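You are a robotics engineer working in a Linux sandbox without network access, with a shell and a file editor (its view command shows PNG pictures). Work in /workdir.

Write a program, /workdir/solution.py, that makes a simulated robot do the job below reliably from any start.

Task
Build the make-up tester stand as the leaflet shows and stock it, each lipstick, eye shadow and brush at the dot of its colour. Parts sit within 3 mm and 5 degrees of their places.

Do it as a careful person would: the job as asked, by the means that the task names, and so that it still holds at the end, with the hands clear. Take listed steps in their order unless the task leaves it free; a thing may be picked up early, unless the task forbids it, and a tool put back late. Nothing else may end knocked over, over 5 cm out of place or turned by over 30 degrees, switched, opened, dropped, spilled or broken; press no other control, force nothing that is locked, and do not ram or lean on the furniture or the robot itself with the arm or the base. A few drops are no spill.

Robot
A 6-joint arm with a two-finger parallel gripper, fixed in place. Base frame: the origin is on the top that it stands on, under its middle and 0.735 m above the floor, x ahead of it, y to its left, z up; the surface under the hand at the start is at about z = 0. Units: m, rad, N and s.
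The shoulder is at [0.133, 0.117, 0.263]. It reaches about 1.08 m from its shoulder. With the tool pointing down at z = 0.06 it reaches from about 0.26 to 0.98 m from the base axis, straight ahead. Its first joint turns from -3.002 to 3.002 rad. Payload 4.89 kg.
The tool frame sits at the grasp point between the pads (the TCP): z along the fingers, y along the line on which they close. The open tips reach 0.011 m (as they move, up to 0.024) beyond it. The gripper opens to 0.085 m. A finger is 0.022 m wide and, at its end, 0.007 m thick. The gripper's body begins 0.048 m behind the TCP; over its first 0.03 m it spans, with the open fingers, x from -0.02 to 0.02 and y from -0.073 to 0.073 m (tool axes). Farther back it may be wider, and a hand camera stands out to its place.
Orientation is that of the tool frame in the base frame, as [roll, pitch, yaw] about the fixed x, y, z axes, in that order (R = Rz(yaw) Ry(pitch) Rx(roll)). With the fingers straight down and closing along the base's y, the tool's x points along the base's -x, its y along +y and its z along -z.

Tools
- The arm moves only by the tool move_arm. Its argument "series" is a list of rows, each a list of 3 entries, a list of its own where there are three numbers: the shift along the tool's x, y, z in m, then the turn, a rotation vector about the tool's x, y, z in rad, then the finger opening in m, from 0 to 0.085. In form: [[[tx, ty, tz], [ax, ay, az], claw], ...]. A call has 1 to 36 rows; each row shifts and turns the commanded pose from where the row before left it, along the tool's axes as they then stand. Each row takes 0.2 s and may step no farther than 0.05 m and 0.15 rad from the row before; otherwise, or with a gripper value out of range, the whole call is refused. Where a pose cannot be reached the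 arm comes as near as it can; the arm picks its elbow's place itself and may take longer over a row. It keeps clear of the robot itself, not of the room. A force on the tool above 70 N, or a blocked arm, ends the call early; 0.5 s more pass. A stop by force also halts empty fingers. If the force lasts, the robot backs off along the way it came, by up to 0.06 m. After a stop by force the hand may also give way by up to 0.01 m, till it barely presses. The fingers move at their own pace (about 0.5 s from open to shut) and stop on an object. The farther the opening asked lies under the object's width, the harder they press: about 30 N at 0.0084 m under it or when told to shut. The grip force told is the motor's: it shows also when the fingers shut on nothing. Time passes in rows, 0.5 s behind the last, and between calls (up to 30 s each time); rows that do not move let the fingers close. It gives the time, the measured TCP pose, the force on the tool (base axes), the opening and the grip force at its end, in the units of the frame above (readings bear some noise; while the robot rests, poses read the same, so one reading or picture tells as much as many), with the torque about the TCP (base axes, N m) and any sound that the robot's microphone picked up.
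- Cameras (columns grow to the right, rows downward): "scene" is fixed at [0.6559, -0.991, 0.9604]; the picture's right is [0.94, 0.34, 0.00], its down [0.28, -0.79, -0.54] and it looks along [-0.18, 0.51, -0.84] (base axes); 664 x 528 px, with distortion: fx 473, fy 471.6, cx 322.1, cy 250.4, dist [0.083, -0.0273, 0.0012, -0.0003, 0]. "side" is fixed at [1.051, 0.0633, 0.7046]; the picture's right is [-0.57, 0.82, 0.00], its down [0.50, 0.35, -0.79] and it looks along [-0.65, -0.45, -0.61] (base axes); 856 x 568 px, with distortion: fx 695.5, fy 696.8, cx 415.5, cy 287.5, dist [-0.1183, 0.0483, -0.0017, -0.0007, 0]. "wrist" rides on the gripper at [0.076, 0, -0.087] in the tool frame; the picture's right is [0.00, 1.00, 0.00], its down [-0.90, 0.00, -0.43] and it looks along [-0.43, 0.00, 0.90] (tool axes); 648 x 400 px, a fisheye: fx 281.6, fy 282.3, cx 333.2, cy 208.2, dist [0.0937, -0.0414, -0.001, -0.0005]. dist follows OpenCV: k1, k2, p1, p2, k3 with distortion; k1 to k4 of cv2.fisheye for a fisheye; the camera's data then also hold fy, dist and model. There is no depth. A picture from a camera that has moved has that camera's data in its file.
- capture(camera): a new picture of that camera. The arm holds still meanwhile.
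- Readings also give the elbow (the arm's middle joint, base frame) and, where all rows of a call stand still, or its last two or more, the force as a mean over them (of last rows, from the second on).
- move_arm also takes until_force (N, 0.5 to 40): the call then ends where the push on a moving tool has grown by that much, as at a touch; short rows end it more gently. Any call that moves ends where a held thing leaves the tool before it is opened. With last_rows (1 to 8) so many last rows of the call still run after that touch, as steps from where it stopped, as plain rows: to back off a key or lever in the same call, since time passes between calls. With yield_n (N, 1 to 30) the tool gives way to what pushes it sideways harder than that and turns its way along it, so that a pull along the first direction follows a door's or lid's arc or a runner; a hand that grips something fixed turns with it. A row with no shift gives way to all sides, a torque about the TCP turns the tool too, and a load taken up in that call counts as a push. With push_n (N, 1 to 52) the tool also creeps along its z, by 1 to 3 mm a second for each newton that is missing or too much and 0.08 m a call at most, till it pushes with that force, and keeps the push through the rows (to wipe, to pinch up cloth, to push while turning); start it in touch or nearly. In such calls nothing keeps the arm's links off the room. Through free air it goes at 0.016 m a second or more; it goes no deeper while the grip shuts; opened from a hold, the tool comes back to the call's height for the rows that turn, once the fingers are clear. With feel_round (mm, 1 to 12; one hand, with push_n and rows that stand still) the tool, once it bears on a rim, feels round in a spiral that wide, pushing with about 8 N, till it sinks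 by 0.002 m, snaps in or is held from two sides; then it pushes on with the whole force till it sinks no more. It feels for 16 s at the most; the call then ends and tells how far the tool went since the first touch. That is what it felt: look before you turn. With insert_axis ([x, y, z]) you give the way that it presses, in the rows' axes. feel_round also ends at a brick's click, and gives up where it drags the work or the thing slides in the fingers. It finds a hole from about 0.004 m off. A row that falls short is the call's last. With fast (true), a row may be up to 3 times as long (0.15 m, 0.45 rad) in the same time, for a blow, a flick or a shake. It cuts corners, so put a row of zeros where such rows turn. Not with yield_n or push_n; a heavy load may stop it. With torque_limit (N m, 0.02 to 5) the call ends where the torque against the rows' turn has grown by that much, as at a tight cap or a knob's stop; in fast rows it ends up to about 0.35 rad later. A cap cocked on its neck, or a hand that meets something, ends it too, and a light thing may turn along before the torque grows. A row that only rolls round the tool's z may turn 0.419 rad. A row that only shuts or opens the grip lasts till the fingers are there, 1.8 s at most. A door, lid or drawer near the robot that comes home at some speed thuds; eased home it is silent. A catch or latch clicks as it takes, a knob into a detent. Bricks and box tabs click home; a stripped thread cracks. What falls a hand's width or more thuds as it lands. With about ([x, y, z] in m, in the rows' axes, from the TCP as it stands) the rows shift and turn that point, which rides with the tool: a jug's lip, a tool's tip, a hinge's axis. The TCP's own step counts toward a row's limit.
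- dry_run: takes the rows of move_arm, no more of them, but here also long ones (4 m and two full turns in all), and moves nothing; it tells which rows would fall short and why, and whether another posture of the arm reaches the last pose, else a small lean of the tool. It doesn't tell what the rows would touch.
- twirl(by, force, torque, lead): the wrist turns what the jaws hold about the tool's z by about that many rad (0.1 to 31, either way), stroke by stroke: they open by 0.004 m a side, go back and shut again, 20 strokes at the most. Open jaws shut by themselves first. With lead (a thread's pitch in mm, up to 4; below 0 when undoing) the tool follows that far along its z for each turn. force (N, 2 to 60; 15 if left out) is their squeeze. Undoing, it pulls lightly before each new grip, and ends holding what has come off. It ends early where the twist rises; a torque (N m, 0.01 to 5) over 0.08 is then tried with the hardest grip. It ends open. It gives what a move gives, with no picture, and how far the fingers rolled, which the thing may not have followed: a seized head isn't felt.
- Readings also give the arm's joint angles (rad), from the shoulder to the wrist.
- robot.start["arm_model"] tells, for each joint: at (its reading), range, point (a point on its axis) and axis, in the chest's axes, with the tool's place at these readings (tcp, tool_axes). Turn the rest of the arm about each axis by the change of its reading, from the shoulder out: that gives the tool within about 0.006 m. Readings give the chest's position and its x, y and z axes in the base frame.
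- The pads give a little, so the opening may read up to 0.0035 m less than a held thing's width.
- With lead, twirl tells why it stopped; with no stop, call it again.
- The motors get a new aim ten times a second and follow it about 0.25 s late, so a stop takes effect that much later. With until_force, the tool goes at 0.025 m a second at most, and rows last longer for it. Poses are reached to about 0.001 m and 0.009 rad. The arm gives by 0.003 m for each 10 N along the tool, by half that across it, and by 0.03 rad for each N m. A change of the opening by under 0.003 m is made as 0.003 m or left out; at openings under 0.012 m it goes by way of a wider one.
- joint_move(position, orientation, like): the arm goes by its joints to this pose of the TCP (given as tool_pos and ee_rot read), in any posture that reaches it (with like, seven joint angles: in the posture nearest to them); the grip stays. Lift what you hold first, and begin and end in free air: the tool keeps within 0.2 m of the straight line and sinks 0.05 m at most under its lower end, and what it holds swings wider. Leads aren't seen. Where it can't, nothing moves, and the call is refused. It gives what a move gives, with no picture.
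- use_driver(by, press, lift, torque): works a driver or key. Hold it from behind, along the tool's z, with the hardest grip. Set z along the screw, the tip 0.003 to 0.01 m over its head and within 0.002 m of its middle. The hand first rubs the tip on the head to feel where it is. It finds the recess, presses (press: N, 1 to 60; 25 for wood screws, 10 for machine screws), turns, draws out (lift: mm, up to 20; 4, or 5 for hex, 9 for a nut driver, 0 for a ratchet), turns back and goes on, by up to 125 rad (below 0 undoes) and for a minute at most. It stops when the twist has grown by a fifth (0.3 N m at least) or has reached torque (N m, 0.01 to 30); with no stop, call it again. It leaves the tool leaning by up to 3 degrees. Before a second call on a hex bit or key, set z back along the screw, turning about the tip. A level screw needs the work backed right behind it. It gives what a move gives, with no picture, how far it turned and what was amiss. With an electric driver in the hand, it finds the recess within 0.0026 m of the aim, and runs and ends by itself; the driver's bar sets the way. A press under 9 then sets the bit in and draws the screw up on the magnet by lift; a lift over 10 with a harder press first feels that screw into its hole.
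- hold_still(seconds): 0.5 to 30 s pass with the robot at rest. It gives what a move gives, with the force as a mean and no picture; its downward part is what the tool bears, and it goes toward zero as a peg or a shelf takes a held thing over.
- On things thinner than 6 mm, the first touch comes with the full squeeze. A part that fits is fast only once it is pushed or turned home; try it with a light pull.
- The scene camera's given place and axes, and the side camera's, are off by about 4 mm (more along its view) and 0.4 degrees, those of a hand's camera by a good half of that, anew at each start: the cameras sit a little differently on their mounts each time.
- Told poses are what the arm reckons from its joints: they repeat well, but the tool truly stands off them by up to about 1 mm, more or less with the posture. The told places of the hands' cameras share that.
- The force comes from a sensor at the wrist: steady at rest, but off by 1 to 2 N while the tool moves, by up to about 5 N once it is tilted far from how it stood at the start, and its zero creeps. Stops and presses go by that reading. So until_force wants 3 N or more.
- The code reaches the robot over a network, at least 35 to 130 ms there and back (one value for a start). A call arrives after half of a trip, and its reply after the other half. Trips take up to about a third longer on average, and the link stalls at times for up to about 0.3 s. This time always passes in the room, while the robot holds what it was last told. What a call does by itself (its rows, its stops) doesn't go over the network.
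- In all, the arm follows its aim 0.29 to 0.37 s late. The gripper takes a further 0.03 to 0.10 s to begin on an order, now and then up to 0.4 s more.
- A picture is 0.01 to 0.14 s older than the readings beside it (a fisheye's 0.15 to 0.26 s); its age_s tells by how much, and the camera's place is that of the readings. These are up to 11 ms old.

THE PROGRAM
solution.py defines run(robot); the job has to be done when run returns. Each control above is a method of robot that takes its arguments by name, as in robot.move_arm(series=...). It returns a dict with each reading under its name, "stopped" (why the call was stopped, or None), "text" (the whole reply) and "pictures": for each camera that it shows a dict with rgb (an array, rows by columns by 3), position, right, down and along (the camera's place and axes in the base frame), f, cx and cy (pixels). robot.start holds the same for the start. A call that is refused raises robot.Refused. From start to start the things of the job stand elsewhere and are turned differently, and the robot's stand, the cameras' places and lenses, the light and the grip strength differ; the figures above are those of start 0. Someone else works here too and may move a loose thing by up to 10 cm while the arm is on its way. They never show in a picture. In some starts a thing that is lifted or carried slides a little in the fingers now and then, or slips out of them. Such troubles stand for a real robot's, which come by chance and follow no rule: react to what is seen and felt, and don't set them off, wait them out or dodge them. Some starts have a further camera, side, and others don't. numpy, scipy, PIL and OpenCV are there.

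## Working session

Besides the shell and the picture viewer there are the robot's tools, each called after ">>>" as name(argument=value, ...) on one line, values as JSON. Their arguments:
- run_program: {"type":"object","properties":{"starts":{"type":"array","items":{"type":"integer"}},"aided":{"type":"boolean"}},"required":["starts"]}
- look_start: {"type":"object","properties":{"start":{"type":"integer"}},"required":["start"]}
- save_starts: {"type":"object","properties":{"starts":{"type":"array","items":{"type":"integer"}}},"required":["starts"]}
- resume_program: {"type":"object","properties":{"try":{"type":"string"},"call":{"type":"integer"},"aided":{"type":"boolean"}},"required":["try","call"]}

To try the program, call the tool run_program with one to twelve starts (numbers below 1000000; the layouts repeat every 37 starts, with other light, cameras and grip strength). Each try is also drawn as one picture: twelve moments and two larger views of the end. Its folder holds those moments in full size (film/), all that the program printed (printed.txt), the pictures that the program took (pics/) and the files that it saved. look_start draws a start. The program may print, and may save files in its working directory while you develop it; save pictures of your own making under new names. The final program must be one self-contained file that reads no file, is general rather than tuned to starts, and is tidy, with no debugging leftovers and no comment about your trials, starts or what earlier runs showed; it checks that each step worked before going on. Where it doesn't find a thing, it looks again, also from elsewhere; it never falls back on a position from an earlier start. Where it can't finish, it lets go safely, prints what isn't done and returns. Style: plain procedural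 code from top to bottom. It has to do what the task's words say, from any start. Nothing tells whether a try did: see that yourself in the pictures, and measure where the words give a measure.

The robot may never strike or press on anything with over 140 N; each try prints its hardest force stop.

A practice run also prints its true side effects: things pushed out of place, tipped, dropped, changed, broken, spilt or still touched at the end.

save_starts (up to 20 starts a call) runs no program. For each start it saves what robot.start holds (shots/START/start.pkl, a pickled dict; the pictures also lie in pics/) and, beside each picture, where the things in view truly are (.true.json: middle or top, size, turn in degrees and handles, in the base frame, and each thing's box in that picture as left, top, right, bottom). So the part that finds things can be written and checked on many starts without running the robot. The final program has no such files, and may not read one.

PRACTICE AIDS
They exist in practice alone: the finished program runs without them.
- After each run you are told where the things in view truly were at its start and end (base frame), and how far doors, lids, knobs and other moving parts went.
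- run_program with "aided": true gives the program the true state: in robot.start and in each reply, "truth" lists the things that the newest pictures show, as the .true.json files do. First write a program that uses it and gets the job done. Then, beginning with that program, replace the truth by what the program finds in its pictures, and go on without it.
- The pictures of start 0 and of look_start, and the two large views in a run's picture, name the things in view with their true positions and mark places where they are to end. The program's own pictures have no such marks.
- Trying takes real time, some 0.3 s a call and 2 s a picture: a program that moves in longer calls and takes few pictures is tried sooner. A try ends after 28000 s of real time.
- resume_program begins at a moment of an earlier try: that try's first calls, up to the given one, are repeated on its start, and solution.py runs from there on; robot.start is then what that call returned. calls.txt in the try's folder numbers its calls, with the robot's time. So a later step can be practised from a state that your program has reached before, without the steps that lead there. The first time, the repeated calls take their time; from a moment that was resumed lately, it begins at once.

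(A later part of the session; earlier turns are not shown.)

```bash
cd /workdir && cat src/e_arm.py && cat dev/exp9.py dev/exp5.py dev/exp4.py dev/build.sh dev/edit.py
```

```text
# ------------------------------------------------------------------ the arm

SHOULDER = np.array([0.06, 0.0, 0.263])
UPPER_ARM, FOREARM, SIDE_STEP, WRIST_STEP, HAND_LENGTH = 0.425, 0.392, 0.134, 0.1, 0.242
JOINT_LOW = np.array([-2.95, -1.63, 0.18, -1.13, 0.25, -3.03])
JOINT_HIGH = np.array([2.95, 1.93, 2.8, 4.74, 2.9, 3.03])
EASY_LOW = JOINT_LOW + (0.18, 0.18, 0.12, 0.18, 0.18, 0.17)
EASY_HIGH = JOINT_HIGH - (0.1, 0.1, 0.04, 0.1, 0.1, 0.17)
OPEN, SQUEEZE = 0.085, 0.009
DOWN = np.diag([-1.0, 1, -1])


def joints_at(pose):
    """The six joint angles that put the tool at a pose with the elbow up, or None if it is out of reach."""
    wrist = pose[:3, 3] - HAND_LENGTH * pose[:3, 2] - SHOULDER
    span = np.hypot(wrist[0], wrist[1])
    if span < SIDE_STEP + 0.04:
        return None
    swing = np.arctan2(wrist[1], wrist[0]) - np.arcsin(SIDE_STEP / span)
    local = turn(-Z * swing)
    (ax, _, az), (wx, _, wz), (ahead, _, up) = local @ pose[:3, 0], local @ pose[:3, 2], local @ wrist
    pitch, lean = np.arctan2(-wx, -wz), np.arcsin(np.clip(local[1] @ pose[:3, 2], -1, 1))
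    ahead, up = ahead - WRIST_STEP * np.cos(pitch), up + WRIST_STEP * np.sin(pitch)
    bend = (ahead ** 2 + up ** 2 - UPPER_ARM ** 2 - FOREARM ** 2) / (2 * UPPER_ARM * FOREARM)
    if abs(bend) > 1:
        return None
    elbow = np.arccos(bend)
    lift = np.arctan2(ahead, up) - np.arctan2(FOREARM * np.sin(elbow), UPPER_ARM + FOREARM * bend)
    zero = np.array([-np.cos(pitch), 0, np.sin(pitch)])
    roll = np.arctan2(local @ pose[:3, 0] @ np.cross(local @ pose[:3, 2], zero), ax * zero[0] + az * zero[2])
    joints = np.array([swing, lift, elbow, lift + elbow - pitch, np.pi / 2 - lean, roll])
    return joints if (joints > JOINT_LOW).all() and (joints < JOINT_HIGH).all() else None


def within_easy_reach(pose):
    joints = joints_at(pose)
    return joints is not None and (joints > EASY_LOW).all() and (joints < EASY_HIGH).all()


def arm_at(joints):
    """The poses of upper arm, forearm, wrist and tool at these joint angles."""
    swing, lift, elbow, flex, lean, roll = joints
    upper = pose_of(SHOULDER, turn(Z * swing) @ turn(Y * lift))
    fore = upper @ pose_of(Z * UPPER_ARM, turn(Y * elbow))
    wrist = fore @ pose_of(Z * FOREARM + Y * SIDE_STEP, turn(-Y * flex))
    axes = turn(X * (np.pi / 2 - lean)) @ DOWN @ turn(Z * roll)
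    return upper, fore, wrist, wrist @ pose_of(X * WRIST_STEP + HAND_LENGTH * axes[:, 2], axes)


def hand_pose(reading):
    return pose_of(reading["tool_pos"], Rotation.from_euler("xyz", reading["ee_rot"]).as_matrix())


def between(a, b, share):
    spin = turn(share * turn_of(b[:3, :3] @ a[:3, :3].T))
    return pose_of(a[:3, 3] + share * (b[:3, 3] - a[:3, 3]), spin @ a[:3, :3])


def apart(a, b):
    """Distance and angle between two poses."""
    return length(a[:3, 3] - b[:3, 3]), length(turn_of(a[:3, :3].T @ b[:3, :3]))


def line(a, b, step):
    """The poses after a on the straight way to b."""
    distance, angle = apart(a, b)
    count = max(1, int(np.ceil(distance / step)), int(np.ceil(angle / 0.13)))
    return [between(a, b, (i + 1) / count) for i in range(count)]


def note_reading(job, reading):
    job.reading, job.hand = reading, hand_pose(reading)


def move(job, poses=(), gap=None, step=0.04, rest=2, **options):
    """Lead the tool from where it is in straight lines through some poses; returns why it stopped early, or None."""
    job.gap = job.gap if gap is None else float(np.clip(gap, 0, OPEN))
    stations = [job.hand]
    for pose in poses:
        stations += line(stations[-1], pose, step) if max(apart(stations[-1], pose)) > 2e-4 else []
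    stations += stations[-1:] * rest
    steps = [inverse(a) @ b for a, b in zip(stations, stations[1:])]
    rows = [[np.round(s[:3, 3], 7).tolist(), np.round(turn_of(s[:3, :3]), 7).tolist(), job.gap] for s in steps]
    for first in range(0, len(rows), 36):
        note_reading(job, job.robot.move_arm(series=rows[first:first + 36], **options))
        if job.reading["stopped"]:
            break
    return job.reading["stopped"]


def holds(job):
    """Whether something keeps the fingers apart."""
    return job.reading["finger_gap"] > job.gap + 0.0015 and "left the tool" not in (job.reading["stopped"] or "")


def load_blocks(job):
    return NOTHING if job.load is None else placed(job.hold, job.load.shape.blocks)


def snapshot(job):
    """A picture of the hand camera. Its place is reckoned from the tool's, so that both have the same error."""
    picture = job.robot.capture(camera="wrist")["pictures"]["wrist"]
    hand, load = placed(job.hand, hand_blocks(job.reading["finger_gap"])[:-3]), placed(job.hand, load_blocks(job))
    return make_view({**picture, "position": carried(job.hand, job.camera[:3, 3])}, job.mount, hand, load)
RESUME=('046_start150',608.8)
def scenario(job, robot):
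    job.table = upright(*job.leaflet.pose[:2, 3], 0, yaw_of(job.leaflet.pose))
    D = pickle.load(open(f'/workdir/runs/{RESUME[0]}/log.pkl', 'rb'))
    e = [e for e in D['log'] if e['t'] <= RESUME[1]][-1]; nxt = [e for e in D['log'] if e['t'] > RESUME[1]][0]
    m = [p for p in job.parts if p.kind == 'mirror'][0]
    job.load, job.hold, job.gap = m, e['hold'], 0.0
    for p in job.posts: p.pose = nxt['poses'][p.name]
    seat = seat_of(job, m)
    if (job.hand @ job.hold)[:3, 0] @ seat[:3, 0] < 0: seat = seat @ upright(0, 0, 0, np.pi)
    depth = depth_of(m)
    for a, b, opt in [(0, 0, {}), (2.5, 0, {}), (-2.5, 0, {}), (0, 1.8, {}), (0, -1.5, {}), (2.5, 0, dict(yield_n=2)), (0, 1.8, dict(yield_n=2))]:
        s = shifted(seat, seat[:3, :3] @ (a, b, 0) * MM)
        move(job, [held_over(job, s, depth + 0.01)], rest=6)
        f0 = np.array(job.reading['mean force'])
        stop = move(job, [held_over(job, s, depth - 0.008)], step=0.0015, until_force=3)
        move(job, rest=4)
        print((a, b), opt, bool(stop), ((inverse(seat) @ job.hand @ job.hold)[:3, 3] * 1000 - (0, 0, 117)).round(1), ((job.reading['mean force'] - f0) @ seat[:3, :3]).round(1))
        if not stop:
            stop = move(job, [held_over(job, s, -0.008)], until_force=4, **opt)
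            move(job, rest=4)
            P = inverse(seat) @ job.hand @ job.hold
            print('    down', stop and stop[:40], (P[:3, 3] * 1000).round(1), np.degrees(turn_of(P[:3, :3])).round(1), ((job.reading['mean force'] - f0) @ seat[:3, :3]).round(1))
        move(job, [shifted(job.hand, Z * (depth + 0.012 - height_over(job, seat)))], step=0.008, rest=4)
        snapshot(job)

def run(robot):
    """resume with the state of an earlier log"""
    D = pickle.load(open(f'/workdir/runs/{RESUME[0]}/log.pkl', 'rb'))
    robot.start['pictures'] = {}
    for c in ('wrist', 'scene', 'side'):
        try: robot.start['pictures'][c] = robot.capture(camera=c)['pictures'][c]
        except Exception as e: pass
    job = start_job(robot); job.mount = D['mount']
    log = [e for e in D['log'] if e['t'] <= RESUME[1]]; e = log[-1]
    for t in job.things:
        t.pose = t.last = e['poses'][t.name]; t.done = t.seen = t.name in e['done']
    for t in job.parts:
        t.holder = e['holders'][t.name]
        if t.done and t.kind not in HOLDERS:
            job.vacated.append(middle_of(t, [x['poses'][t.name] for x in log if t.name not in x['done'] and x['poses'][t.name] is not None][-1]))
    try:
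        scenario(job, robot)
    finally: save()

_run = run
def run(robot):
    try: _run(robot)
    finally: save()
#!/bin/bash
# usage: dev/build.sh [experiment file]
cd /workdir; cat src/*.py dev/hooks.py $1 > solution.py; python3 -c "import ast;ast.parse(open('solution.py').read())"
def sub(path, old, new, count=1):
    path='/workdir/'+path; s=open(path).read(); assert old in s, (path, old[:70]); open(path,'w').write(s.replace(old,new) if count==0 else s.replace(old,new,count))
def cut(path, a, b, new=''):
    path='/workdir/'+path; s=open(path).read(); i=s.index(a); j=s.index(b,i) if b else len(s); open(path,'w').write(s[:i]+new+s[j:])
```

```bash
cd /workdir && cat src/a_head.py src/c_things.py src/z_run.py src/y_start.py dev/hooks.py
```

```text
"""Build the make-up tester stand and stock it.

The steps follow the leaflet: riser, lipsticks, eye shadows, posts, mirror, header, brushes.
Every part is found in the hand camera's pictures, looked at again just before it is gripped,
measured in the fingers, felt into its seat and then looked at once more.

Lengths are in metres, except in the tables of shapes, which are in millimetres.
A pose is a 4 x 4 matrix in the robot's base frame. A part's origin is the middle of its foot.
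"""
from itertools import groupby, islice, permutations, product
from types import SimpleNamespace

import cv2
import numpy as np
from scipy.ndimage import maximum_filter1d
from scipy.optimize import least_squares, linear_sum_assignment
from scipy.spatial.transform import Rotation

MM = 0.001
X, Y, Z = np.eye(3)


# ------------------------------------------------------------------ geometry

def turn(vector):
    return cv2.Rodrigues(np.array(vector, float))[0]


def turn_of(matrix):
    return Rotation.from_matrix(matrix).as_rotvec()


def pose_of(position=(0, 0, 0), axes=np.eye(3)):
    pose = np.eye(4)
    pose[:3, :3] = axes
    pose[:3, 3] = position
    return pose


def upright(x, y, z, yaw=0.0):
    return pose_of((x, y, z), turn(Z * yaw))


def shifted(pose, shift):
    return pose_of(pose[:3, 3] + shift, pose[:3, :3])


def inverse(pose):
    return pose_of(-pose[:3, 3] @ pose[:3, :3], pose[:3, :3].T)


def carried(pose, points):
    return np.asarray(points) @ pose[:3, :3].T + pose[:3, 3]


def yaw_of(pose):
    return np.arctan2(pose[1, 0], pose[0, 0])


def is_upright(pose):
    return pose[2, 2] > 0.95


def length(vectors):
    return np.linalg.norm(vectors, axis=-1)


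def unit(vectors):
    return vectors / np.maximum(length(vectors), 1e-12)[..., None]


def wrapped(angle, period=2 * np.pi):
    return (angle + period / 2) % period - period / 2


def angle_between(a, b):
    return np.arccos(np.clip(unit(a) @ unit(b), -1, 1))


def circle(count):
    """Unit vectors all round the z axis."""
    angles = (np.arange(count) + 0.5) * 2 * np.pi / count
    return np.stack([np.cos(angles), np.sin(angles), 0 * angles], 1)



# ------------------------------------------------------------------ the things of the job

LIPSTICK_COLOURS = {"beige": [(222, 178, 128), (242, 196, 168)], "pink": [(234, 144, 148), (244, 168, 180)],
                    "orange": [(236, 136, 88), (250, 162, 140)], "red": [(202, 62, 45), (238, 80, 78)],
                    "purple": [(140, 84, 112), (195, 90, 164)], "brown": [(122, 90, 60), (172, 108, 80)]}
SHADOW_COLOURS = {"blue": (150, 186, 246), "teal": (125, 243, 238), "green": (190, 243, 140),
                  "yellow": (248, 228, 178), "grey": (243, 236, 232)}
SHADED_COLOURS = {"blue": (100, 135, 170), "teal": (70, 150, 130), "green": (98, 132, 62),
                  "yellow": (190, 170, 90), "grey": (135, 135, 125)}
BRUSH_COLOURS = {"eye": (64, 106, 160), "blush": (214, 134, 150), "bronzer": (40, 33, 29)}
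BRUSH_SIZES = {"eye": (10, 10.4, 6.4, 114.5), "blush": (12.4, 17.6, 10, 125), "bronzer": (14.4, 24.6, 14, 134)}
HOLE, CASE, GOLD, HAIR = (11, 5, 4), (80, 78, 76), (140, 98, 43), (148, 110, 85)
SALMON, PAPER = (240, 182, 168), (240, 234, 218)
DARK_LINE = None
BARS = ("riser", "header")


def spots(colour, width, points):
    """Points of a thing that show a colour, in patches of about this width."""
    return SimpleNamespace(colour=colour, width=width * MM, points=np.array(points, float).reshape(-1, 3) * MM)


def on_axis(*heights):
    return [(0, 0, z) for z in heights]


def resting(shape, axes):
    """The pose in which a shape lies on the ground at the origin when it is turned like this."""
    return pose_of(-Z * bottom_of(placed(pose_of(axes=axes), shape.blocks)), axes)


def make_thing(name, kind, shape, looks, period, falls=(), seat=None):
    """The period is the turn about its z axis that leaves the thing the same; 0 for a round thing."""
    return SimpleNamespace(name=name, kind=kind, shape=shape, looks=looks, period=period, seat=seat,
                           rests=[np.eye(4)] + [resting(shape, axes) for axes in falls],
                           points=block_points(shape.blocks, 0.007), pose=None, last=None, holder=NOTHING,
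                           members=[], shades=None, failed_grips=[], lost=False, done=False, seen=False)


def make_leaflet():
    discs = [(80, 115, 175), (60, 155, 140), (110, 155, 60), (222, 182, 62)]
    looks = [spots(c, 15, (59 + 21.5 * i, 0, 24)) for i, c in enumerate(discs)]
    looks += [spots((218, 145, 112), 12, [(x, 0, 72) for x in (58, 80, 105, 128)]),
              spots((85, 70, 55), 14, [(-70, 0, 237), (-40, 0, 231), (55, 0, 51), (130, 0, 51)]),
              spots((125, 122, 112), 25, [(x, 0, 286) for x in range(-185, 135, 40)]),
              spots(PAPER, 200, [(x, 0, z) for x in (-180, -20, 20, 185) for z in (25, 70)]
                    + [(x, 0, 300) for x in (-190, -100, 0, 100, 190)])]
    leaflet = make_thing("leaflet", "leaflet", leaflet_shape(), looks, 2 * np.pi)
    leaflet.rests = [LEAFLET_LEAN]
    return leaflet


def make_base():
    wells = [(135, 175, 235), (110, 228, 222), (178, 225, 125), (244, 215, 150)]
    dots = [(240, 205, 175), (246, 175, 185), (248, 165, 120), (240, 115, 110), (180, 115, 175), (175, 130, 105)]
    looks = [spots(c, 15, (*at, WELL_FLOOR)) for c, at in zip(wells, WELLS)]
    looks += [spots(c, 12, (*at, BASE_TOP)) for c, at in zip(dots, LIPSTICK_DOTS)]
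    looks += [spots((125, 118, 105), 14, [(*at, BASE_TOP) for at in POST_HOLES + BRUSH_HOLES]),
              spots(PAPER, 200, [(x, y, BASE_TOP) for x in (-128, 90) for y in (-30, 40, 74)])]
    return make_thing("base", "base", base_shape(), looks, 2 * np.pi)


def make_stand(base, built):
    """The base with some parts built on it, as one thing."""
    stand = make_base()
    stand.members = [base] + built
    for part in built:
        stand.shape.edges = np.vstack([stand.shape.edges, part.shape.edges + np.r_[part.seat[:3, 3], np.zeros(9)]])
        stand.shape.opaque = np.vstack([stand.shape.opaque, placed(part.seat, part.shape.opaque)])
        for i, at in enumerate(WELLS[:4]):
            if length(part.seat[:2, 3] / MM - at) < 1:
                stand.looks[i] = spots(part.looks[0].colour, 30, carried(part.seat, part.looks[0].points) / MM)
    return stand


def make_parts():
    """The parts in the leaflet's order, each with its seat in the base's frame."""
    def seat(at, height):
        return upright(at[0] * MM, at[1] * MM, height * MM)

    side, face = turn(Y * np.pi / 2), turn(X * np.pi / 2)
    looks = [spots(HOLE, 19, [(x + dx, 0, 26) for x in np.roll(RISER_HOLES, 3) for dx in (0, -3, 3)])]
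    parts = [make_thing("riser", "riser", riser_shape(), looks, np.pi, [face, side], seat((ROW_X, 8), 16.8))]
    for (name, (case, stick)), x in zip(LIPSTICK_COLOURS.items(), RISER_HOLES):
        looks = [spots(case, 17, on_axis(20, 5, 12, 28, 35)), spots(stick, 12, on_axis(56, 60, 64, 69))]
        parts.append(make_thing(name + " lipstick", "lipstick", lipstick_shape(), looks, 0, [side],
                                seat((ROW_X + x, 8), 30)))
    for (name, colour), at in zip(SHADOW_COLOURS.items(), WELLS):
        looks = [spots(colour, 30, np.vstack([np.zeros(3), circle(6) * 11]) + Z * 18.2),
                 spots(DARK_LINE, 4, circle(12) * 16.7 + Z * 16)]
        falls = [turn(Y * np.pi), side]
        parts.append(make_thing(name + " eye shadow", "shadow", shadow_shape(), looks, 0, falls, seat(at, 17)))
    for name, at in zip(("left post", "right post"), POST_HOLES):
        looks = [spots(GOLD, 18, on_axis(80, 32, 45, 60, 95, 110, 122, 130))]
        parts.append(make_thing(name, "post", post_shape(), looks, np.pi, [side, face], seat(at, 4.8)))
    parts.append(make_thing("mirror", "mirror", mirror_shape(), [], np.pi, seat=seat((ROW_X, 63), BASE_TOP)))
    looks = [spots(SALMON, 22, [(0, 0, 16)] + [(x, y, z) for x in (-93, -60, -25, 25, 60, 93)
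                                               for y, z in ((-7, 10), (7, 10), (0, 25))])]
    parts.append(make_thing("header", "header", header_shape(), looks, np.pi, [face, side], seat((ROW_X, 63), 128.3)))
    for (name, colour), at in zip(BRUSH_COLOURS.items(), BRUSH_HOLES):
        _, head, _, tall = size = BRUSH_SIZES[name]
        looks = [spots(colour, 11, on_axis(55, 30, 42, 66, 76)), spots(HAIR, head, on_axis(106, tall - 7))]
        parts.append(make_thing(name + " brush", "brush", brush_shape(*size), looks, 0, [side], seat(at, 5)))
    return parts


def prepare(job):
    """Find the large things, make room for the arm, measure the camera and find the parts."""
    find_from_afar(job, job.leaflet)
    job.table = upright(*job.leaflet.pose[:2, 3], 0, yaw_of(job.leaflet.pose))
    find_from_afar(job, job.base)
    rise_over_leaflet(job)
    note("leaflet afar", job.leaflet.pose[:3, 3])
    slide_leaflet(job, place_aside)
    note("leaflet", None if job.leaflet_home is None else job.leaflet_home[:3, 3], job.leaflet.pose[:3, 3])
    calibrate(job)
    survey(job, job.parts)


def order_cost(job, parts):
    """How awkward the grips are if some parts are put in in this order."""
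    poses, total = [part.pose for part in parts], 0
    for part in [part for part in parts if part.pose is not None]:
        plan = plan_carry(job, part, seat_of(job, part), depth_of(part))
        total += 100 if plan is None else plan.cost ** 2
        part.pose = seat_of(job, part)
    for part, pose in zip(parts, poses):
        part.pose = pose
    return total


def best_order(job, parts):
    """The order of the parts of one step in which they are least in each other's way."""
    return min(permutations(parts), key=lambda order: order_cost(job, order)) if 1 < len(parts) < 4 else parts


def build(job):
    """Do the leaflet's steps in their order, then look over the whole stand and mend what is amiss."""
    for _ in range(3):
        for _, step in groupby(job.parts, lambda part: part.kind):
            parts = list(step)
            for _ in range(2):
                for part in best_order(job, [part for part in parts if not part.done]):
                    note("=====", part.name)
                    put_in(job, part)
            if not all(part.done for part in parts):
                raise RuntimeError("a step of the leaflet could not be finished")
        note("===== inspection")
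        views = views_of(job, carried(job.base.pose, Z * 0.05), 0.33, 3)
        measure_hosts(job, views, job.riser)
        uppermost = [part for part in job.parts if part.kind not in ("riser", "post", "mirror")]
        if all([sits(job, views, part) or check_seat(job, part, views) for part in uppermost]):
            return


def tidy_up(job):
    """Set down what is still in the hand, return the leaflet and lift the hand clear."""
    if job.load is not None:
        set_down(job, job.load.last, job.reading["finger_gap"] + 0.012)
    if job.leaflet_home is not None:
        slide_leaflet(job, place_back)
    clear = raised(job.hand, max(0, 0.22 - lowest(job, job.hand)))
    if clear is not None:
        travel(job, clear)


def run(robot):
    job = start_job(robot)
    for steps in ((prepare, build), (tidy_up,)):
        try:
            for step in steps:
                step(job)
        except Exception as trouble:
            note("TRACE", __import__("traceback").format_exc())
            print("Stopped:", trouble)
    left = [part.name for part in job.parts if not part.done]
    unseen = [part.name for part in job.parts if part.done and not part.seen]
    print("Not done: " + ", ".join(left) if left else "The stand is built and stocked.")
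    if unseen:
        print("Felt to be home, but not seen there: " + ", ".join(unseen))


# ------------------------------------------------------------------ the job

def start_job(robot):
    job = SimpleNamespace(robot=robot, gap=OPEN, mount=np.eye(4), load=None, hold=None,
                          leaflet=make_leaflet(), base=make_base(), parts=make_parts(),
                          table=None, leaflet_home=None, vacated=[])
    job.riser, job.posts = job.parts[0], [part for part in job.parts if part.kind == "post"]
    job.things = [job.leaflet, job.base] + job.parts
    note_reading(job, robot.start)
    job.camera = inverse(job.hand) @ make_view(robot.start["pictures"]["wrist"]).told
    return job


import pickle, time as _time
LOG = []
def _r(x):
    if isinstance(x, np.ndarray): return np.round(x, 4).tolist()
    if isinstance(x, (float, np.floating)): return round(float(x), 4)
    return x
JOB = [None]
NOTES = open('notes.txt', 'w')
def note(*a):
    print(f"{JOB[0].reading['t']:6.1f}" if JOB[0] else '', *[_r(x) for x in a], file=NOTES, flush=True)
_snapshot, _start_job, _move = snapshot, start_job, move
def snapshot(job):
    v = _snapshot(job); import sys
    LOG.append(dict(tag=sys._getframe(1).f_code.co_name + '<' + sys._getframe(2).f_code.co_name, hand=job.hand, gap=job.reading["finger_gap"], place=v.told[:3, 3], held=v.load, drift=TRUTH[1] and np.round(np.array(apart(job.hand, hand_pose(TRUTH[1]))) * (1000, 57.3), 2), t=job.reading['t'], load=job.load and job.load.name, hold=job.hold,
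                    poses={t.name: t.pose for t in job.things}, done=[t.name for t in job.parts if t.done], holders={t.name: t.holder for t in job.parts}))
    v.number = len(LOG) - 1; LOG[-1]['truth'] = T = TRUTH[0]
    if T and job.load is not None:
        t = [x for x in (T.values() if isinstance(T, dict) else T) if isinstance(x, dict) and x.get('name') in (job.load.name, 'lipstick ' + job.load.name)] or ([T[n] for n in (job.load.name, 'lipstick ' + job.load.name) if n in T] if isinstance(T, dict) else [])
        if t: note('TRUE-hold', (np.array(t[0]['centre']) - carried(job.hand @ job.hold, (job.load.points.min(0) + job.load.points.max(0)) / 2)) * 1000 @ np.array([unit(np.cross(job.hand[:3, 1], Z)), job.hand[:3, 1], Z]).T, {k: v for k, v in t[0].items() if k in ('tilt', 'lean', 'up', 'tilt_deg')})
    return v
TRUTH = [None, None]
class Spy:
    def __init__(s, r): s.r = r
    def __getattr__(s, k): return getattr(s.r, k)
    def capture(s, **k):
        x = s.r.capture(**k); TRUTH[0] = x.get('truth'); TRUTH[1] = x if 'tool_pos' in x else None; return x
def start_job(robot):
    robot = Spy(robot)
    JOB[0] = _start_job(robot); return JOB[0]
def move(job, poses=(), *a, **k):
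    stop = _move(job, poses, *a, **k)
    if stop and 'until_force' not in k and 'push_n' not in k: note('STOPPED', stop)
    elif len(poses) and not stop and 'push_n' not in k and apart(job.hand, poses[-1])[0] > 0.003: note('SHORT', apart(job.hand, poses[-1]), job.reading['joint angles'], job.reading['text'][:200].replace('\n', ' '))
    return stop
def save():
    job = JOB[0]
    pickle.dump(dict(log=LOG, mount=job.mount, poses={t.name: t.pose for t in job.things}), open('log.pkl', 'wb'))
```

```bash
cd /workdir && cat src/d_camera.py src/i_grip.py; cat dev/data.py dev/t25.py; ls runs | tail -40
```

```text
# ------------------------------------------------------------------ pictures

def evened(colours):
    """Colours on a scale on which the grain is about the same in the dark and in the light."""
    return 16 * np.sqrt(colours + 8)


def paled(colours, power):
    """Colours as they show in more light (a power over 1) or in less."""
    return 255 - 255 * (1 - np.asarray(colours, np.float32) / 255) ** power


def toned_down(rgb):
    """A picture as it is; if more than half of it is burnt out, with its colours as strong as in the usual light."""
    image = np.asarray(rgb, np.float32)
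    brightest = image.max(2)
    burnt = (brightest > 250).sum() / max(1, (brightest > 100).sum())
    power = 1 / (1 + 2.6 * max(0.0, float(burnt) - 0.5))
    return paled(0.98 * image, power) * (255 / paled(0.98 * 255, power))


def slopes_of(image):
    """For each pixel, the products of the colours' slopes along its row and its column."""
    across, down = (cv2.Sobel(evened(image), -1, i, 1 - i, scale=1 / 8) for i in (1, 0))
    return np.stack([(across ** 2).sum(2), (across * down).sum(2), (down ** 2).sum(2)], 2)


def squares(ways):
    """The factors that turn the products of slopes into the squared slope along a direction."""
    return np.stack([ways[..., 0] ** 2, 2 * ways[..., 0] * ways[..., 1], ways[..., 1] ** 2], -1)


def make_view(picture, mount=np.eye(4), hand=NOTHING, load=NOTHING):
    """A picture with its camera, and the blocks of the hand and its load that stand before it.

    The mount is the hand camera's measured offset from its told place.
    """
    told = pose_of(picture["position"], np.array([picture["right"], picture["down"], picture["along"]]).T)
    image = cv2.GaussianBlur(toned_down(picture["rgb"]), (0, 0), 0.6)
    view = SimpleNamespace(image=image, tones=tones(image), slopes=slopes_of(image), maps={},
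                           told=told, pose=told @ mount, hand=hand, load=load,
                           focal=np.array([picture["f"], picture.get("fy", picture["f"])]),
                           middle=np.array([picture["cx"], picture["cy"]]),
                           dist=np.array(picture.get("dist", np.zeros(5)), float),
                           fisheye=picture.get("model") == "fisheye", clear=np.zeros(image.shape[:2], np.float32))
    view.clear[2:-2, 2:-2] = 1
    for b in np.vstack([hand, load]):
        pixels = project(view, block_points([b], 0.01))
        pixels = pixels[pixels[:, 0] > -999]
        if len(pixels) > 2:
            cv2.fillConvexPoly(view.clear, cv2.convexHull(np.int32(pixels)), 0)
    return view


def project(view, points):
    """Pixels of points; those outside the lens's field come out far off the picture."""
    x, y, z = np.moveaxis((points - view.pose[:3, 3]) @ view.pose[:3, :3], -1, 0)
    k, radius = view.dist, np.maximum(np.hypot(x, y), 1e-12)
    angle = np.arctan2(radius, z)
    if view.fisheye:
        a = angle ** 2
        scale = angle * (1 + a * (k[0] + a * (k[1] + a * (k[2] + a * k[3])))) / radius
        flat = np.stack([x * scale, y * scale], -1)
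    else:
        x, y = x / np.maximum(z, 1e-6), y / np.maximum(z, 1e-6)
        a = np.minimum(x * x + y * y, 4)
        scale = 1 + a * (k[0] + a * (k[1] + a * k[4]))
        flat = np.stack([x * scale + 2 * k[2] * x * y + k[3] * (a + 2 * x * x),
                         y * scale + 2 * k[3] * x * y + k[2] * (a + 2 * y * y)], -1)
    return np.where(angle[..., None] < (1.04 if view.fisheye else 0.8), flat * view.focal + view.middle, -1000.0)


def sample(image, pixels):
    flat = pixels.reshape(-1, 2).astype(np.float32)
    padded = np.vstack([flat, np.zeros((1024 - len(flat) % 1024, 2), np.float32)]).reshape(-1, 1024, 2)
    values = cv2.remap(image, padded, None, cv2.INTER_LINEAR, borderMode=cv2.BORDER_REPLICATE)
    return values.reshape((-1,) + image.shape[2:])[:len(flat)].reshape(pixels.shape[:-1] + image.shape[2:])


def in_picture(view, pixels, border=3):
    high, wide = view.image.shape[:2]
    return ((pixels > border) & (pixels < (wide - 1 - border, high - 1 - border))).all(-1)


def in_sight(view, points, screens):
    """Which points the view shows, with the hand, its load and some blocks in the way."""
    screens = np.vstack([screens, view.hand, view.load])
    return in_picture(view, project(view, points)) & ~hidden_by(screens, points, view.pose[:3, 3], 0.0008)


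# ------------------------------------------------------------------ fitting a shape to the edges in pictures

def outline(shape, eye):
    """The shape's edge points and their directions that face an eye given in its own frame."""
    places, ways = shape.edges[:, :3], shape.edges[:, 3:6]
    sight = unit(eye - places)
    facing = np.maximum((sight * shape.edges[:, 6:9]).sum(1), (sight * shape.edges[:, 9:]).sum(1)) > 0.06
    places, ways = [places[facing]], [ways[facing]]
    distance, bearing = np.hypot(eye[0], eye[1]), np.arctan2(eye[1], eye[0])
    for stretch in shape.profile:
        for (z0, r0), (z1, r1) in zip(stretch, stretch[1:]):
            count = max(1, int(np.hypot(z1 - z0, r1 - r0) / 1.5))
            share = (np.arange(count) + 0.5) / count
            z, r = (z0 + share * (z1 - z0)) * MM, (r0 + share * (r1 - r0)) * MM
            graze = (r + (r1 - r0) / (z1 - z0) * (eye[2] - z)) / max(distance, 1e-6)
            z, r, graze = (v[np.abs(graze) < 0.98] for v in (z, r, graze))
            for side in (-1, 1):
                a = bearing + side * np.arccos(graze)
                places.append(np.stack([r * np.cos(a), r * np.sin(a), z], 1))
                normal = np.stack([np.cos(a), np.sin(a), 0 * a - (r1 - r0) / (z1 - z0)], 1)
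                ways.append(unit(np.cross(normal, eye - places[-1])))
    for height, radius, half in shape.balls:
        stretch = np.array([radius, radius, half])
        towards = (eye - Z * height) / stretch
        first = unit(np.cross(towards, (0.01, 0.001, 1)))
        axes, near = np.array([first, np.cross(unit(towards), first), Z]), 1 / (towards @ towards)
        ring = circle(28) @ axes * np.sqrt(max(0, 1 - near)) + towards * near
        places.append(ring[ring[:, 2] > -0.3] * stretch + Z * height)
        ways.append(unit(np.cross(towards, ring[ring[:, 2] > -0.3]) * stretch))
    places, ways = np.vstack(places), np.vstack(ways)
    free = ~hidden_by(shape.opaque, places + unit(eye - places) * 0.002, eye, -0.0012)
    return places[free], ways[free]


def edge_points(view, shape, pose, screens, most=10 ** 4):
    """For each edge point in sight: its place, its pixel, and the edge's direction and normal in the picture."""
    places, ways = outline(shape, carried(inverse(pose), view.pose[:3, 3]))
    places, ways = (values[::len(places) // most + 1] for values in (places, ways))
    seen = in_sight(view, carried(pose, places), screens)
    places, ways = places[seen], ways[seen]
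    pixels = project(view, carried(pose, places))
    along = unit(project(view, carried(pose, places + ways * 1e-4)) - pixels)
    return places, pixels, along, along[:, ::-1] * (1, -1)


def contrast_along(profiles):
    contrast = length(profiles[:, 3:] - profiles[:, :-3])
    return (contrast[:, 1:] + contrast[:, :-1]) / 2


def match_edges(view, shape, pose, screens, reach):
    """The picture's edge that lies next to each edge point of the shape, with a weight."""
    places, pixels, along, normals = edge_points(view, shape, pose, screens)
    steps = np.arange(-2 * reach - 3, 2 * reach + 4) / 2
    across = pixels[:, None] + steps[:, None] * normals[:, None]
    colours = sum(sample(view.image, across + s * along[:, None]) for s in (-0.8, 0, 0.8)) / 3
    contrast, steps, rows = contrast_along(evened(colours)), steps[3:-3], np.arange(len(places))
    peaks = contrast[:, 1:-1] * (contrast[:, 1:-1] >= contrast[:, :-2]) * (contrast[:, 1:-1] > contrast[:, 2:])
    best = (np.minimum(peaks, 40 + 0.2 * peaks) * np.exp(-0.5 * (steps / (0.7 * reach)) ** 2)).argmax(1)
    weights = np.clip((peaks[rows, best] - 4) / 16, 0, 1)
    # On the evened scale an edge seems shifted towards its dark side, so its place is taken on a steeper scale.
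    contrast = contrast_along((colours + 8) ** 1.5)
    best = (contrast[:, 1:-1] * (np.abs(steps - steps[best, None]) < 0.6)).argmax(1)
    left, middle, right = (contrast[rows, best + i] for i in range(3))
    offset = steps[best] + np.clip(0.25 * (right - left) / np.maximum(2 * middle - left - right, 1e-6), -0.4, 0.4)
    return SimpleNamespace(view=view, places=places, normals=normals, weights=weights,
                           pixels=pixels + normals * offset[:, None])


def edge_errors(match, pose):
    return ((project(match.view, carried(pose, match.places)) - match.pixels) * match.normals).sum(1)


def nudged(pose, change, axes, pivot):
    """A pose after a shift and a turn, both in the given axes, the turn about a point of the part."""
    spin, centre = turn(axes @ change[3:]), carried(pose, pivot)
    return pose_of(centre + spin @ (pose[:3, 3] - centre) + axes @ change[:3], spin @ pose[:3, :3])


def edge_votes(view, pixels, along, normals):
    """For each row of pixels, how strongly the picture has edges there that run in the given directions."""
    factors = np.float32(squares(normals) - 0.5 * squares(along))
    contrast = 1.5 * np.sqrt(np.maximum(np.einsum("cpk,pk->cp", sample(view.slopes, pixels), factors), 0))
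    return np.minimum(contrast, 25 + 0.15 * contrast).sum(1)


def best_nearby(views, shape, guess, screens, pivot, lever, span=0.008):
    """Among the poses near a guess, shifted over the table and turned on it, the one whose edges show best."""
    ticks = np.linspace(-span, span, 15)
    turns = np.unique(np.clip(ticks[::2], -0.15 * lever, 0.15 * lever))
    changes = np.stack(np.meshgrid(ticks, ticks, turns), -1).reshape(-1, 3)
    votes, count = np.zeros(len(changes)), 20
    for view in views:
        places, pixels, along, normals = edge_points(view, shape, guess, screens, 120)
        points = carried(guess, places)
        ways = X, Y, np.cross(Z, points - carried(guess, pivot)) / max(lever, 1e-6)
        slopes = np.array([(project(view, points + way * 1e-4) - pixels) / 1e-4 for way in ways])
        votes += edge_votes(view, pixels + np.tensordot(changes, slopes, 1), along, normals)
        count += len(places)
    dx, dy, turned = changes[(votes * (1 - 0.02 * length(changes) / span)).argmax()]
    return votes.max() / count, nudged(guess, np.array([dx, dy, 0, 0, 0, turned / max(lever, 1e-6)]), np.eye(3), pivot)


def fit_shape(views, shape, guess, freedom, reaches, screens=NOTHING, axes=np.eye(3), pivot=np.zeros(3)):
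    """The pose near a guess at which a shape's edges lie on those of the pictures.

    The freedom says how far the pose may be off in each of its six ways; the reaches, how many pixels away an edge
    is looked for in each round. The result holds the pose, the count of the edge points that found their edge,
    their share of those in sight, and their share of all (the support).
    """
    freedom, change = np.array(freedom, float), np.zeros(6)
    for reach in reaches:
        matches = [match_edges(v, shape, nudged(guess, change * freedom, axes, pivot), screens, reach) for v in views]
        weights = np.concatenate([[]] + [m.weights for m in matches])
        if len(weights) < 8:
            return SimpleNamespace(pose=guess, count=0.0, share=0.0, support=0.0)

        def errors(c):
            pose = nudged(guess, c * freedom, axes, pivot)
            return np.concatenate([edge_errors(m, pose) for m in matches])

        slopes = np.stack([(errors(change + 1e-3 * e) - errors(change)) / 1e-3 for e in np.eye(6)], 1)
        for _ in range(4):
            error = errors(change)
            trust = weights / (1 + (error / (0.22 * reach)) ** 2) ** 2
            stiffness = slopes.T @ (slopes * trust[:, None]) + np.eye(6)
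            change = change - np.linalg.solve(stiffness, slopes.T @ (trust * error) + change)
    found = (np.abs(errors(change)) < 0.8) * np.minimum(1, 2 * weights)
    pose = nudged(guess, change * freedom, axes, pivot)
    whole = sum(len(outline(shape, carried(inverse(pose), view.pose[:3, 3]))[0]) for view in views)
    return SimpleNamespace(pose=pose, count=found.sum(), share=found.mean(), support=found.sum() / whole)



# ------------------------------------------------------------------ choosing a grip

def rolls(wide, high):
    return [(X * i * np.pi / 2, high if i % 2 else wide) for i in range(4)]


# For each kind, in millimetres and best first: the pairs of faces (their turn, and the width between them),
# the places of the pads along x and along z, and how far the thing is drawn out of and led into a seat.
# The header is taken off its middle, so that the hand camera sees its end.
GRIPS = {"leaflet": ([(0 * Z, 3), (Z * np.pi, 3)], (0, 40, -40), (290,), 10, 10),
         "riser": (rolls(30, 28), (0, 25, -25, 50, -50), (17, 20, 25), 15, 6),
         "lipstick": ([(0 * Z, 18)], (0,), (28, 32, 24), 18, 14.5),
         "shadow": ([(0 * Z, 36)], (0,), (17,), 12, 6),
         "post": ([(0 * Z, 14), (Z * np.pi / 2, 18)], (0,), (105, 120, 85, 65), 28, 18),
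         "mirror": ([(0 * Z, 4)], (0, 25, -25, 50, -50), (72, 86), 30, 117),
         "header": (rolls(23, 31), (-20, -40, -56, -68, -80, 20, 40, 56, 68, 80), (14, 20, 25), 18, 12),
         "brush": ([(0 * Z, 10.3)], (0,), (66, 76, 55, 86, 44), 28, 18)}
FALLEN_HEIGHTS = {"shadow": (1,), "post": (34, 22, 10), "brush": (34, 22, 10)}


def grips(thing):
    """The ways to hold a thing, best first: their cost, the tool's pose in the thing's frame, and the width."""
    faces, alongs, heights, _, _ = GRIPS[thing.kind]
    own, found = thing.shape.blocks, []
    most = 135 if thing.lost else 90
    tilts = np.arange(-most, most + 1, 7.5 if thing.kind in ("brush", "mirror", "header") else 15)
    heights += FALLEN_HEIGHTS.get(thing.kind, ()) * thing.lost
    sways = (0, 0.035, -0.035) if thing.kind == "mirror" else (0,)
    for (face, (spin, width)), x, (rank, z), depth, tilt, sway in product(enumerate(faces), alongs, enumerate(heights),
                                                                          (9, 4, -1), tilts, sways):
        axes = turn(X * sway) @ turn(Y * np.radians(tilt)) @ DOWN
        tool = pose_of((x * MM, own[0, 1], z * MM) + axes[:, 2] * (depth * MM - tip_reach(width * MM)), axes)
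        cost = 0.3 * face + abs(x - alongs[0]) / 60 + 0.15 * rank + (9 - depth) / 10
        cost += (tilt / 45) ** 2 + 0.1 * (tilt != 0) + 0.6 * (sway != 0)
        found.append((cost, pose_of(own[0, :3], turn(spin)) @ shifted(tool, -own[0, :3]), width * MM))
    hands = {w * MM: np.vstack([hand_blocks((w + 7) * MM)[:2], hand_blocks((w + 2) * MM)[2:]]) for _, w in faces}
    free = clearance(np.array([placed(tool, hands[width]) for _, tool, width in found]), own)
    return sorted([grip for grip, gap in zip(found, free) if gap > 0.002], key=lambda grip: grip[0])


def likenesses(thing):
    """The turns about its z axis that leave a thing the same."""
    return [upright(0, 0, 0, yaw) for yaw in np.arange(0, 6.28, thing.period or np.pi / 12)]


def backed(pose, distance):
    return shifted(pose, -distance * pose[:3, 2])


def stand_off(thing, pose, tool):
    """How far the hand must back off from a grip for its finger tips to be clear of the thing."""
    local = carried(inverse(tool) @ pose, thing.points)
    return 0.025 + 0.014 - local[np.abs(local[:, 0]) < 0.02, 2].min()


def is_sensible(hand):
    """Whether the fingers point down or level, with neither of them under the other."""
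    return hand[2, 2] < 0.05 and abs(hand[2, 1]) < 0.6


def best_access(job, thing, pose, tool, width, rise):
    """Of the hand poses that hold a thing at a pose with this grip, the best one: cost, likeness and opening."""
    options = [(like, pose @ like @ tool) for like in likenesses(thing)]
    options = [(like, hand) for like, hand in options if is_sensible(hand) and within_easy_reach(hand)]
    if not options:
        return None
    bottom = bottom_of(placed(pose, thing.shape.blocks))
    floor = placed(upright(*pose[:2, 3], bottom), [block(400, 400, (-20, 0))])
    ground = np.vstack([obstacles(job, [thing])] + [floor] * int(bottom < 0.01))
    free = room([hand for _, hand in options], width + 0.006, ground)
    options = [option for option, gap in zip(options, free) if gap > 0.0012]
    if not options:
        return None
    away = stand_off(thing, np.eye(4), tool)
    ways = [[hand] + [backed(hand, away * s) for s in (0.25, 0.6, 1)] + [shifted(hand, Z * rise * s) for s in (0.5, 1)]
            for _, hand in options]
    others = [t for t in standing(job, [thing, job.base]) if not (t.done and t.kind == "riser")]
    world, choices = np.vstack([ROBOT_STAND, blocks_of(others)]), []
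    for side, extra in ((0.007, 0), (0.003, 0.25)):
        free = room([p for way in ways for p in way], width + 2 * side, world).reshape(len(ways), -1).min(1)
        for (like, hand), way, gap in zip(options, ways, free):
            if gap > 0.0008:
                cost = extra + 2 * max(0, 1 - gap / 0.009) ** 2 + strain(hand) + 0.04 * effort(job.hand, hand)
                choices.append((cost, like, width + 2 * side, way))
    for cost, like, opening, way in sorted(choices, key=lambda choice: choice[0]):
        if room(way, opening, ground).min() > 0.0008:
            return cost, like, opening
    return None


def strain(pose):
    """A cost that grows as the joints near their limits."""
    joints = joints_at(pose)
    return (np.maximum(0, 1 - np.minimum(joints - JOINT_LOW, JOINT_HIGH - joints) / 0.4) ** 2).sum() * 0.5


def access_to_take(job, thing, tool, width):
    return best_access(job, thing, thing.pose, tool, width, GRIPS[thing.kind][3] * MM)


def plan_carry(job, thing, target, depth, choice=None):
    """The best grip (of a choice, if given) with which a thing can be both taken and set down at a target, or None."""
    best, likes = None, likenesses(thing)
    for cost, tool, width in choice or grips(thing):
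        if best is not None and cost > best.cost - 0.15:
            break
        if not all(any(is_sensible(pose @ like @ tool) for like in likes) for pose in (thing.pose, target)):
            continue
        pick = access_to_take(job, thing, tool, width)
        put = pick and best_access(job, thing, target, tool, width, depth + 0.012)
        if put:
            cost += pick[0] + put[0] + sum(apart(tool, failed)[1] < 0.1 for failed in thing.failed_grips)
            if best is None or cost < best.cost:
                best = SimpleNamespace(cost=cost, grip=tool, tool=pick[1] @ tool, width=width, opening=pick[2],
                                       target=target, spin=put[1] @ inverse(pick[1]), release=put[2], direct=False)
    return best
from dbg import *
import time,re
L=lib(); globals().update({k:v for k,v in L.items() if not k.startswith('__')})
def nt(*a): print(*[np.round(x,3) if isinstance(x,(np.ndarray,float,np.floating)) else x for x in a])
L['note']=lambda *a:None
from fake import Fake
S8=[0,1,7,12,4,3,9,24,33,5,15]
def load(run):
    s=int(run.split('start')[1]); D=pickle.load(open(f'/workdir/runs/{run}/log.pkl','rb'))
    P=sorted(glob.glob(f'/workdir/runs/{run}/pics/*_wrist.png'))[1:]
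    job=start_job(Fake(s%37,L)); job.mount=D['mount']
    job.leaflet.pose=D['poses']['leaflet']; job.base.pose=D['poses']['base']
    assert not P or len(P)==len(D['log']),(len(P),len(D['log']))
    class Lazy(dict):
        def __missing__(s,i):
            e=D['log'][i]; p=picture(P[i]); p['position']=e.get('place',p['position']); ld=[t for t in job.things if t.name==e['load']]; s[i]=make_view(p,job.mount,placed(e['hand'],hand_blocks(e['gap'])[:-3]),e.get('held',placed(e['hand']@e['hold'],ld[0].shape.blocks) if ld else NOTHING)); s[i].file=P[i]; return s[i]
    return job,D,Lazy()
def visits(run):
    job,D,V=load(run)
    N=[l for l in open(f'/workdir/runs/{run}/notes.txt') if ' visit ' in l]
    ts=[float(l.split()[0]) for l in N]+[1e9]; pl=[np.array(eval(l.split('visit')[1])) for l in N]
    return job,[(p,[V[i] for i,e in enumerate(D['log']) if a<e['t']<=b+0.05 and e['t']>a+0.1]) for p,a,b in zip(pl,ts,ts[1:])]
def tpose(T,name):
    n={'riser':'lipstick riser'}.get(name,name)
    if n not in T: return None
    t=T[n]; m=t.get('middle') or t.get('centre'); return np.array(m),t
if __name__=='__main__': print(list(truth(0).values())[1])
from data import *
ims=[];lab=[]
for s,ns in ((150,(355,358,360,365)),(154,(364,366,368,373))):
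    job,D,V=load(f'046_start{s}')
    m=[p for p in job.parts if p.kind=='mirror'][0]
    I=[i for i,e in enumerate(D['log']) if e['load']=='mirror']
    e=D['log'][I[-1]]
    print(s,'hold',e['hold'].round(4)[:3])
    seat=None
    def show(f,v,hand,name):
        im=cv2.resize(cv2.imread(f),None,fx=3,fy=3,interpolation=cv2.INTER_CUBIC)
        for q in carried(hand@e['hold'],np.array([(x,y,z) for x in(-.077,.077) for y in (-.006,.006) for z in (0,.103)])):
            cv2.circle(im,np.int32(project(v,q)*3+1),2,(0,0,255),-1)
        for n in('left post','right post'):
            for q in carried(e['poses'][n],np.array([(x,y,.1347) for x in(-.009,.009) for y in (-.0068,.0068)])):
                cv2.circle(im,np.int32(project(v,q)*3+1),2,(0,255,0),-1)
        ims.append(im[100:900,870:1130]); lab.append(name)
        print(name,((inverse(e['poses']['base'])@hand@e['hold'])[:3,3]*1000).round(1),np.degrees(yaw_of(inverse(e['poses']['base'])@hand@e['hold'])).round(2))
    for i in I: show(V[i].file,V[i],D['log'][i]['hand'],f'ok {s}')
    for n in ns:
        f=f'/workdir/runs/045_start{s}/pics/{n}_wrist.png'
        p=picture(f); v=make_view(p,job.mount); hand=v.told@inverse(job.camera)
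        show(f,v,hand,f'bad {n}')
mont(ims,'../v/a.png',7,None,lab)
040_start126
041_start126
041_start133
041_start135
041_start560
042_start126
042_start133
042_start135
042_start560
043_start137
043_start138
043_start139
043_start140
043_start141
043_start142
043_start143
043_start144
043_start145
043_start146
043_start147
043_start148
044_start139
044_start148
045_start149
045_start150
045_start151
045_start152
045_start153
045_start154
045_start155
045_start156
045_start157
045_start158
045_start159
045_start160
046_start149
046_start150
046_start154
047_start150
048_start150
```

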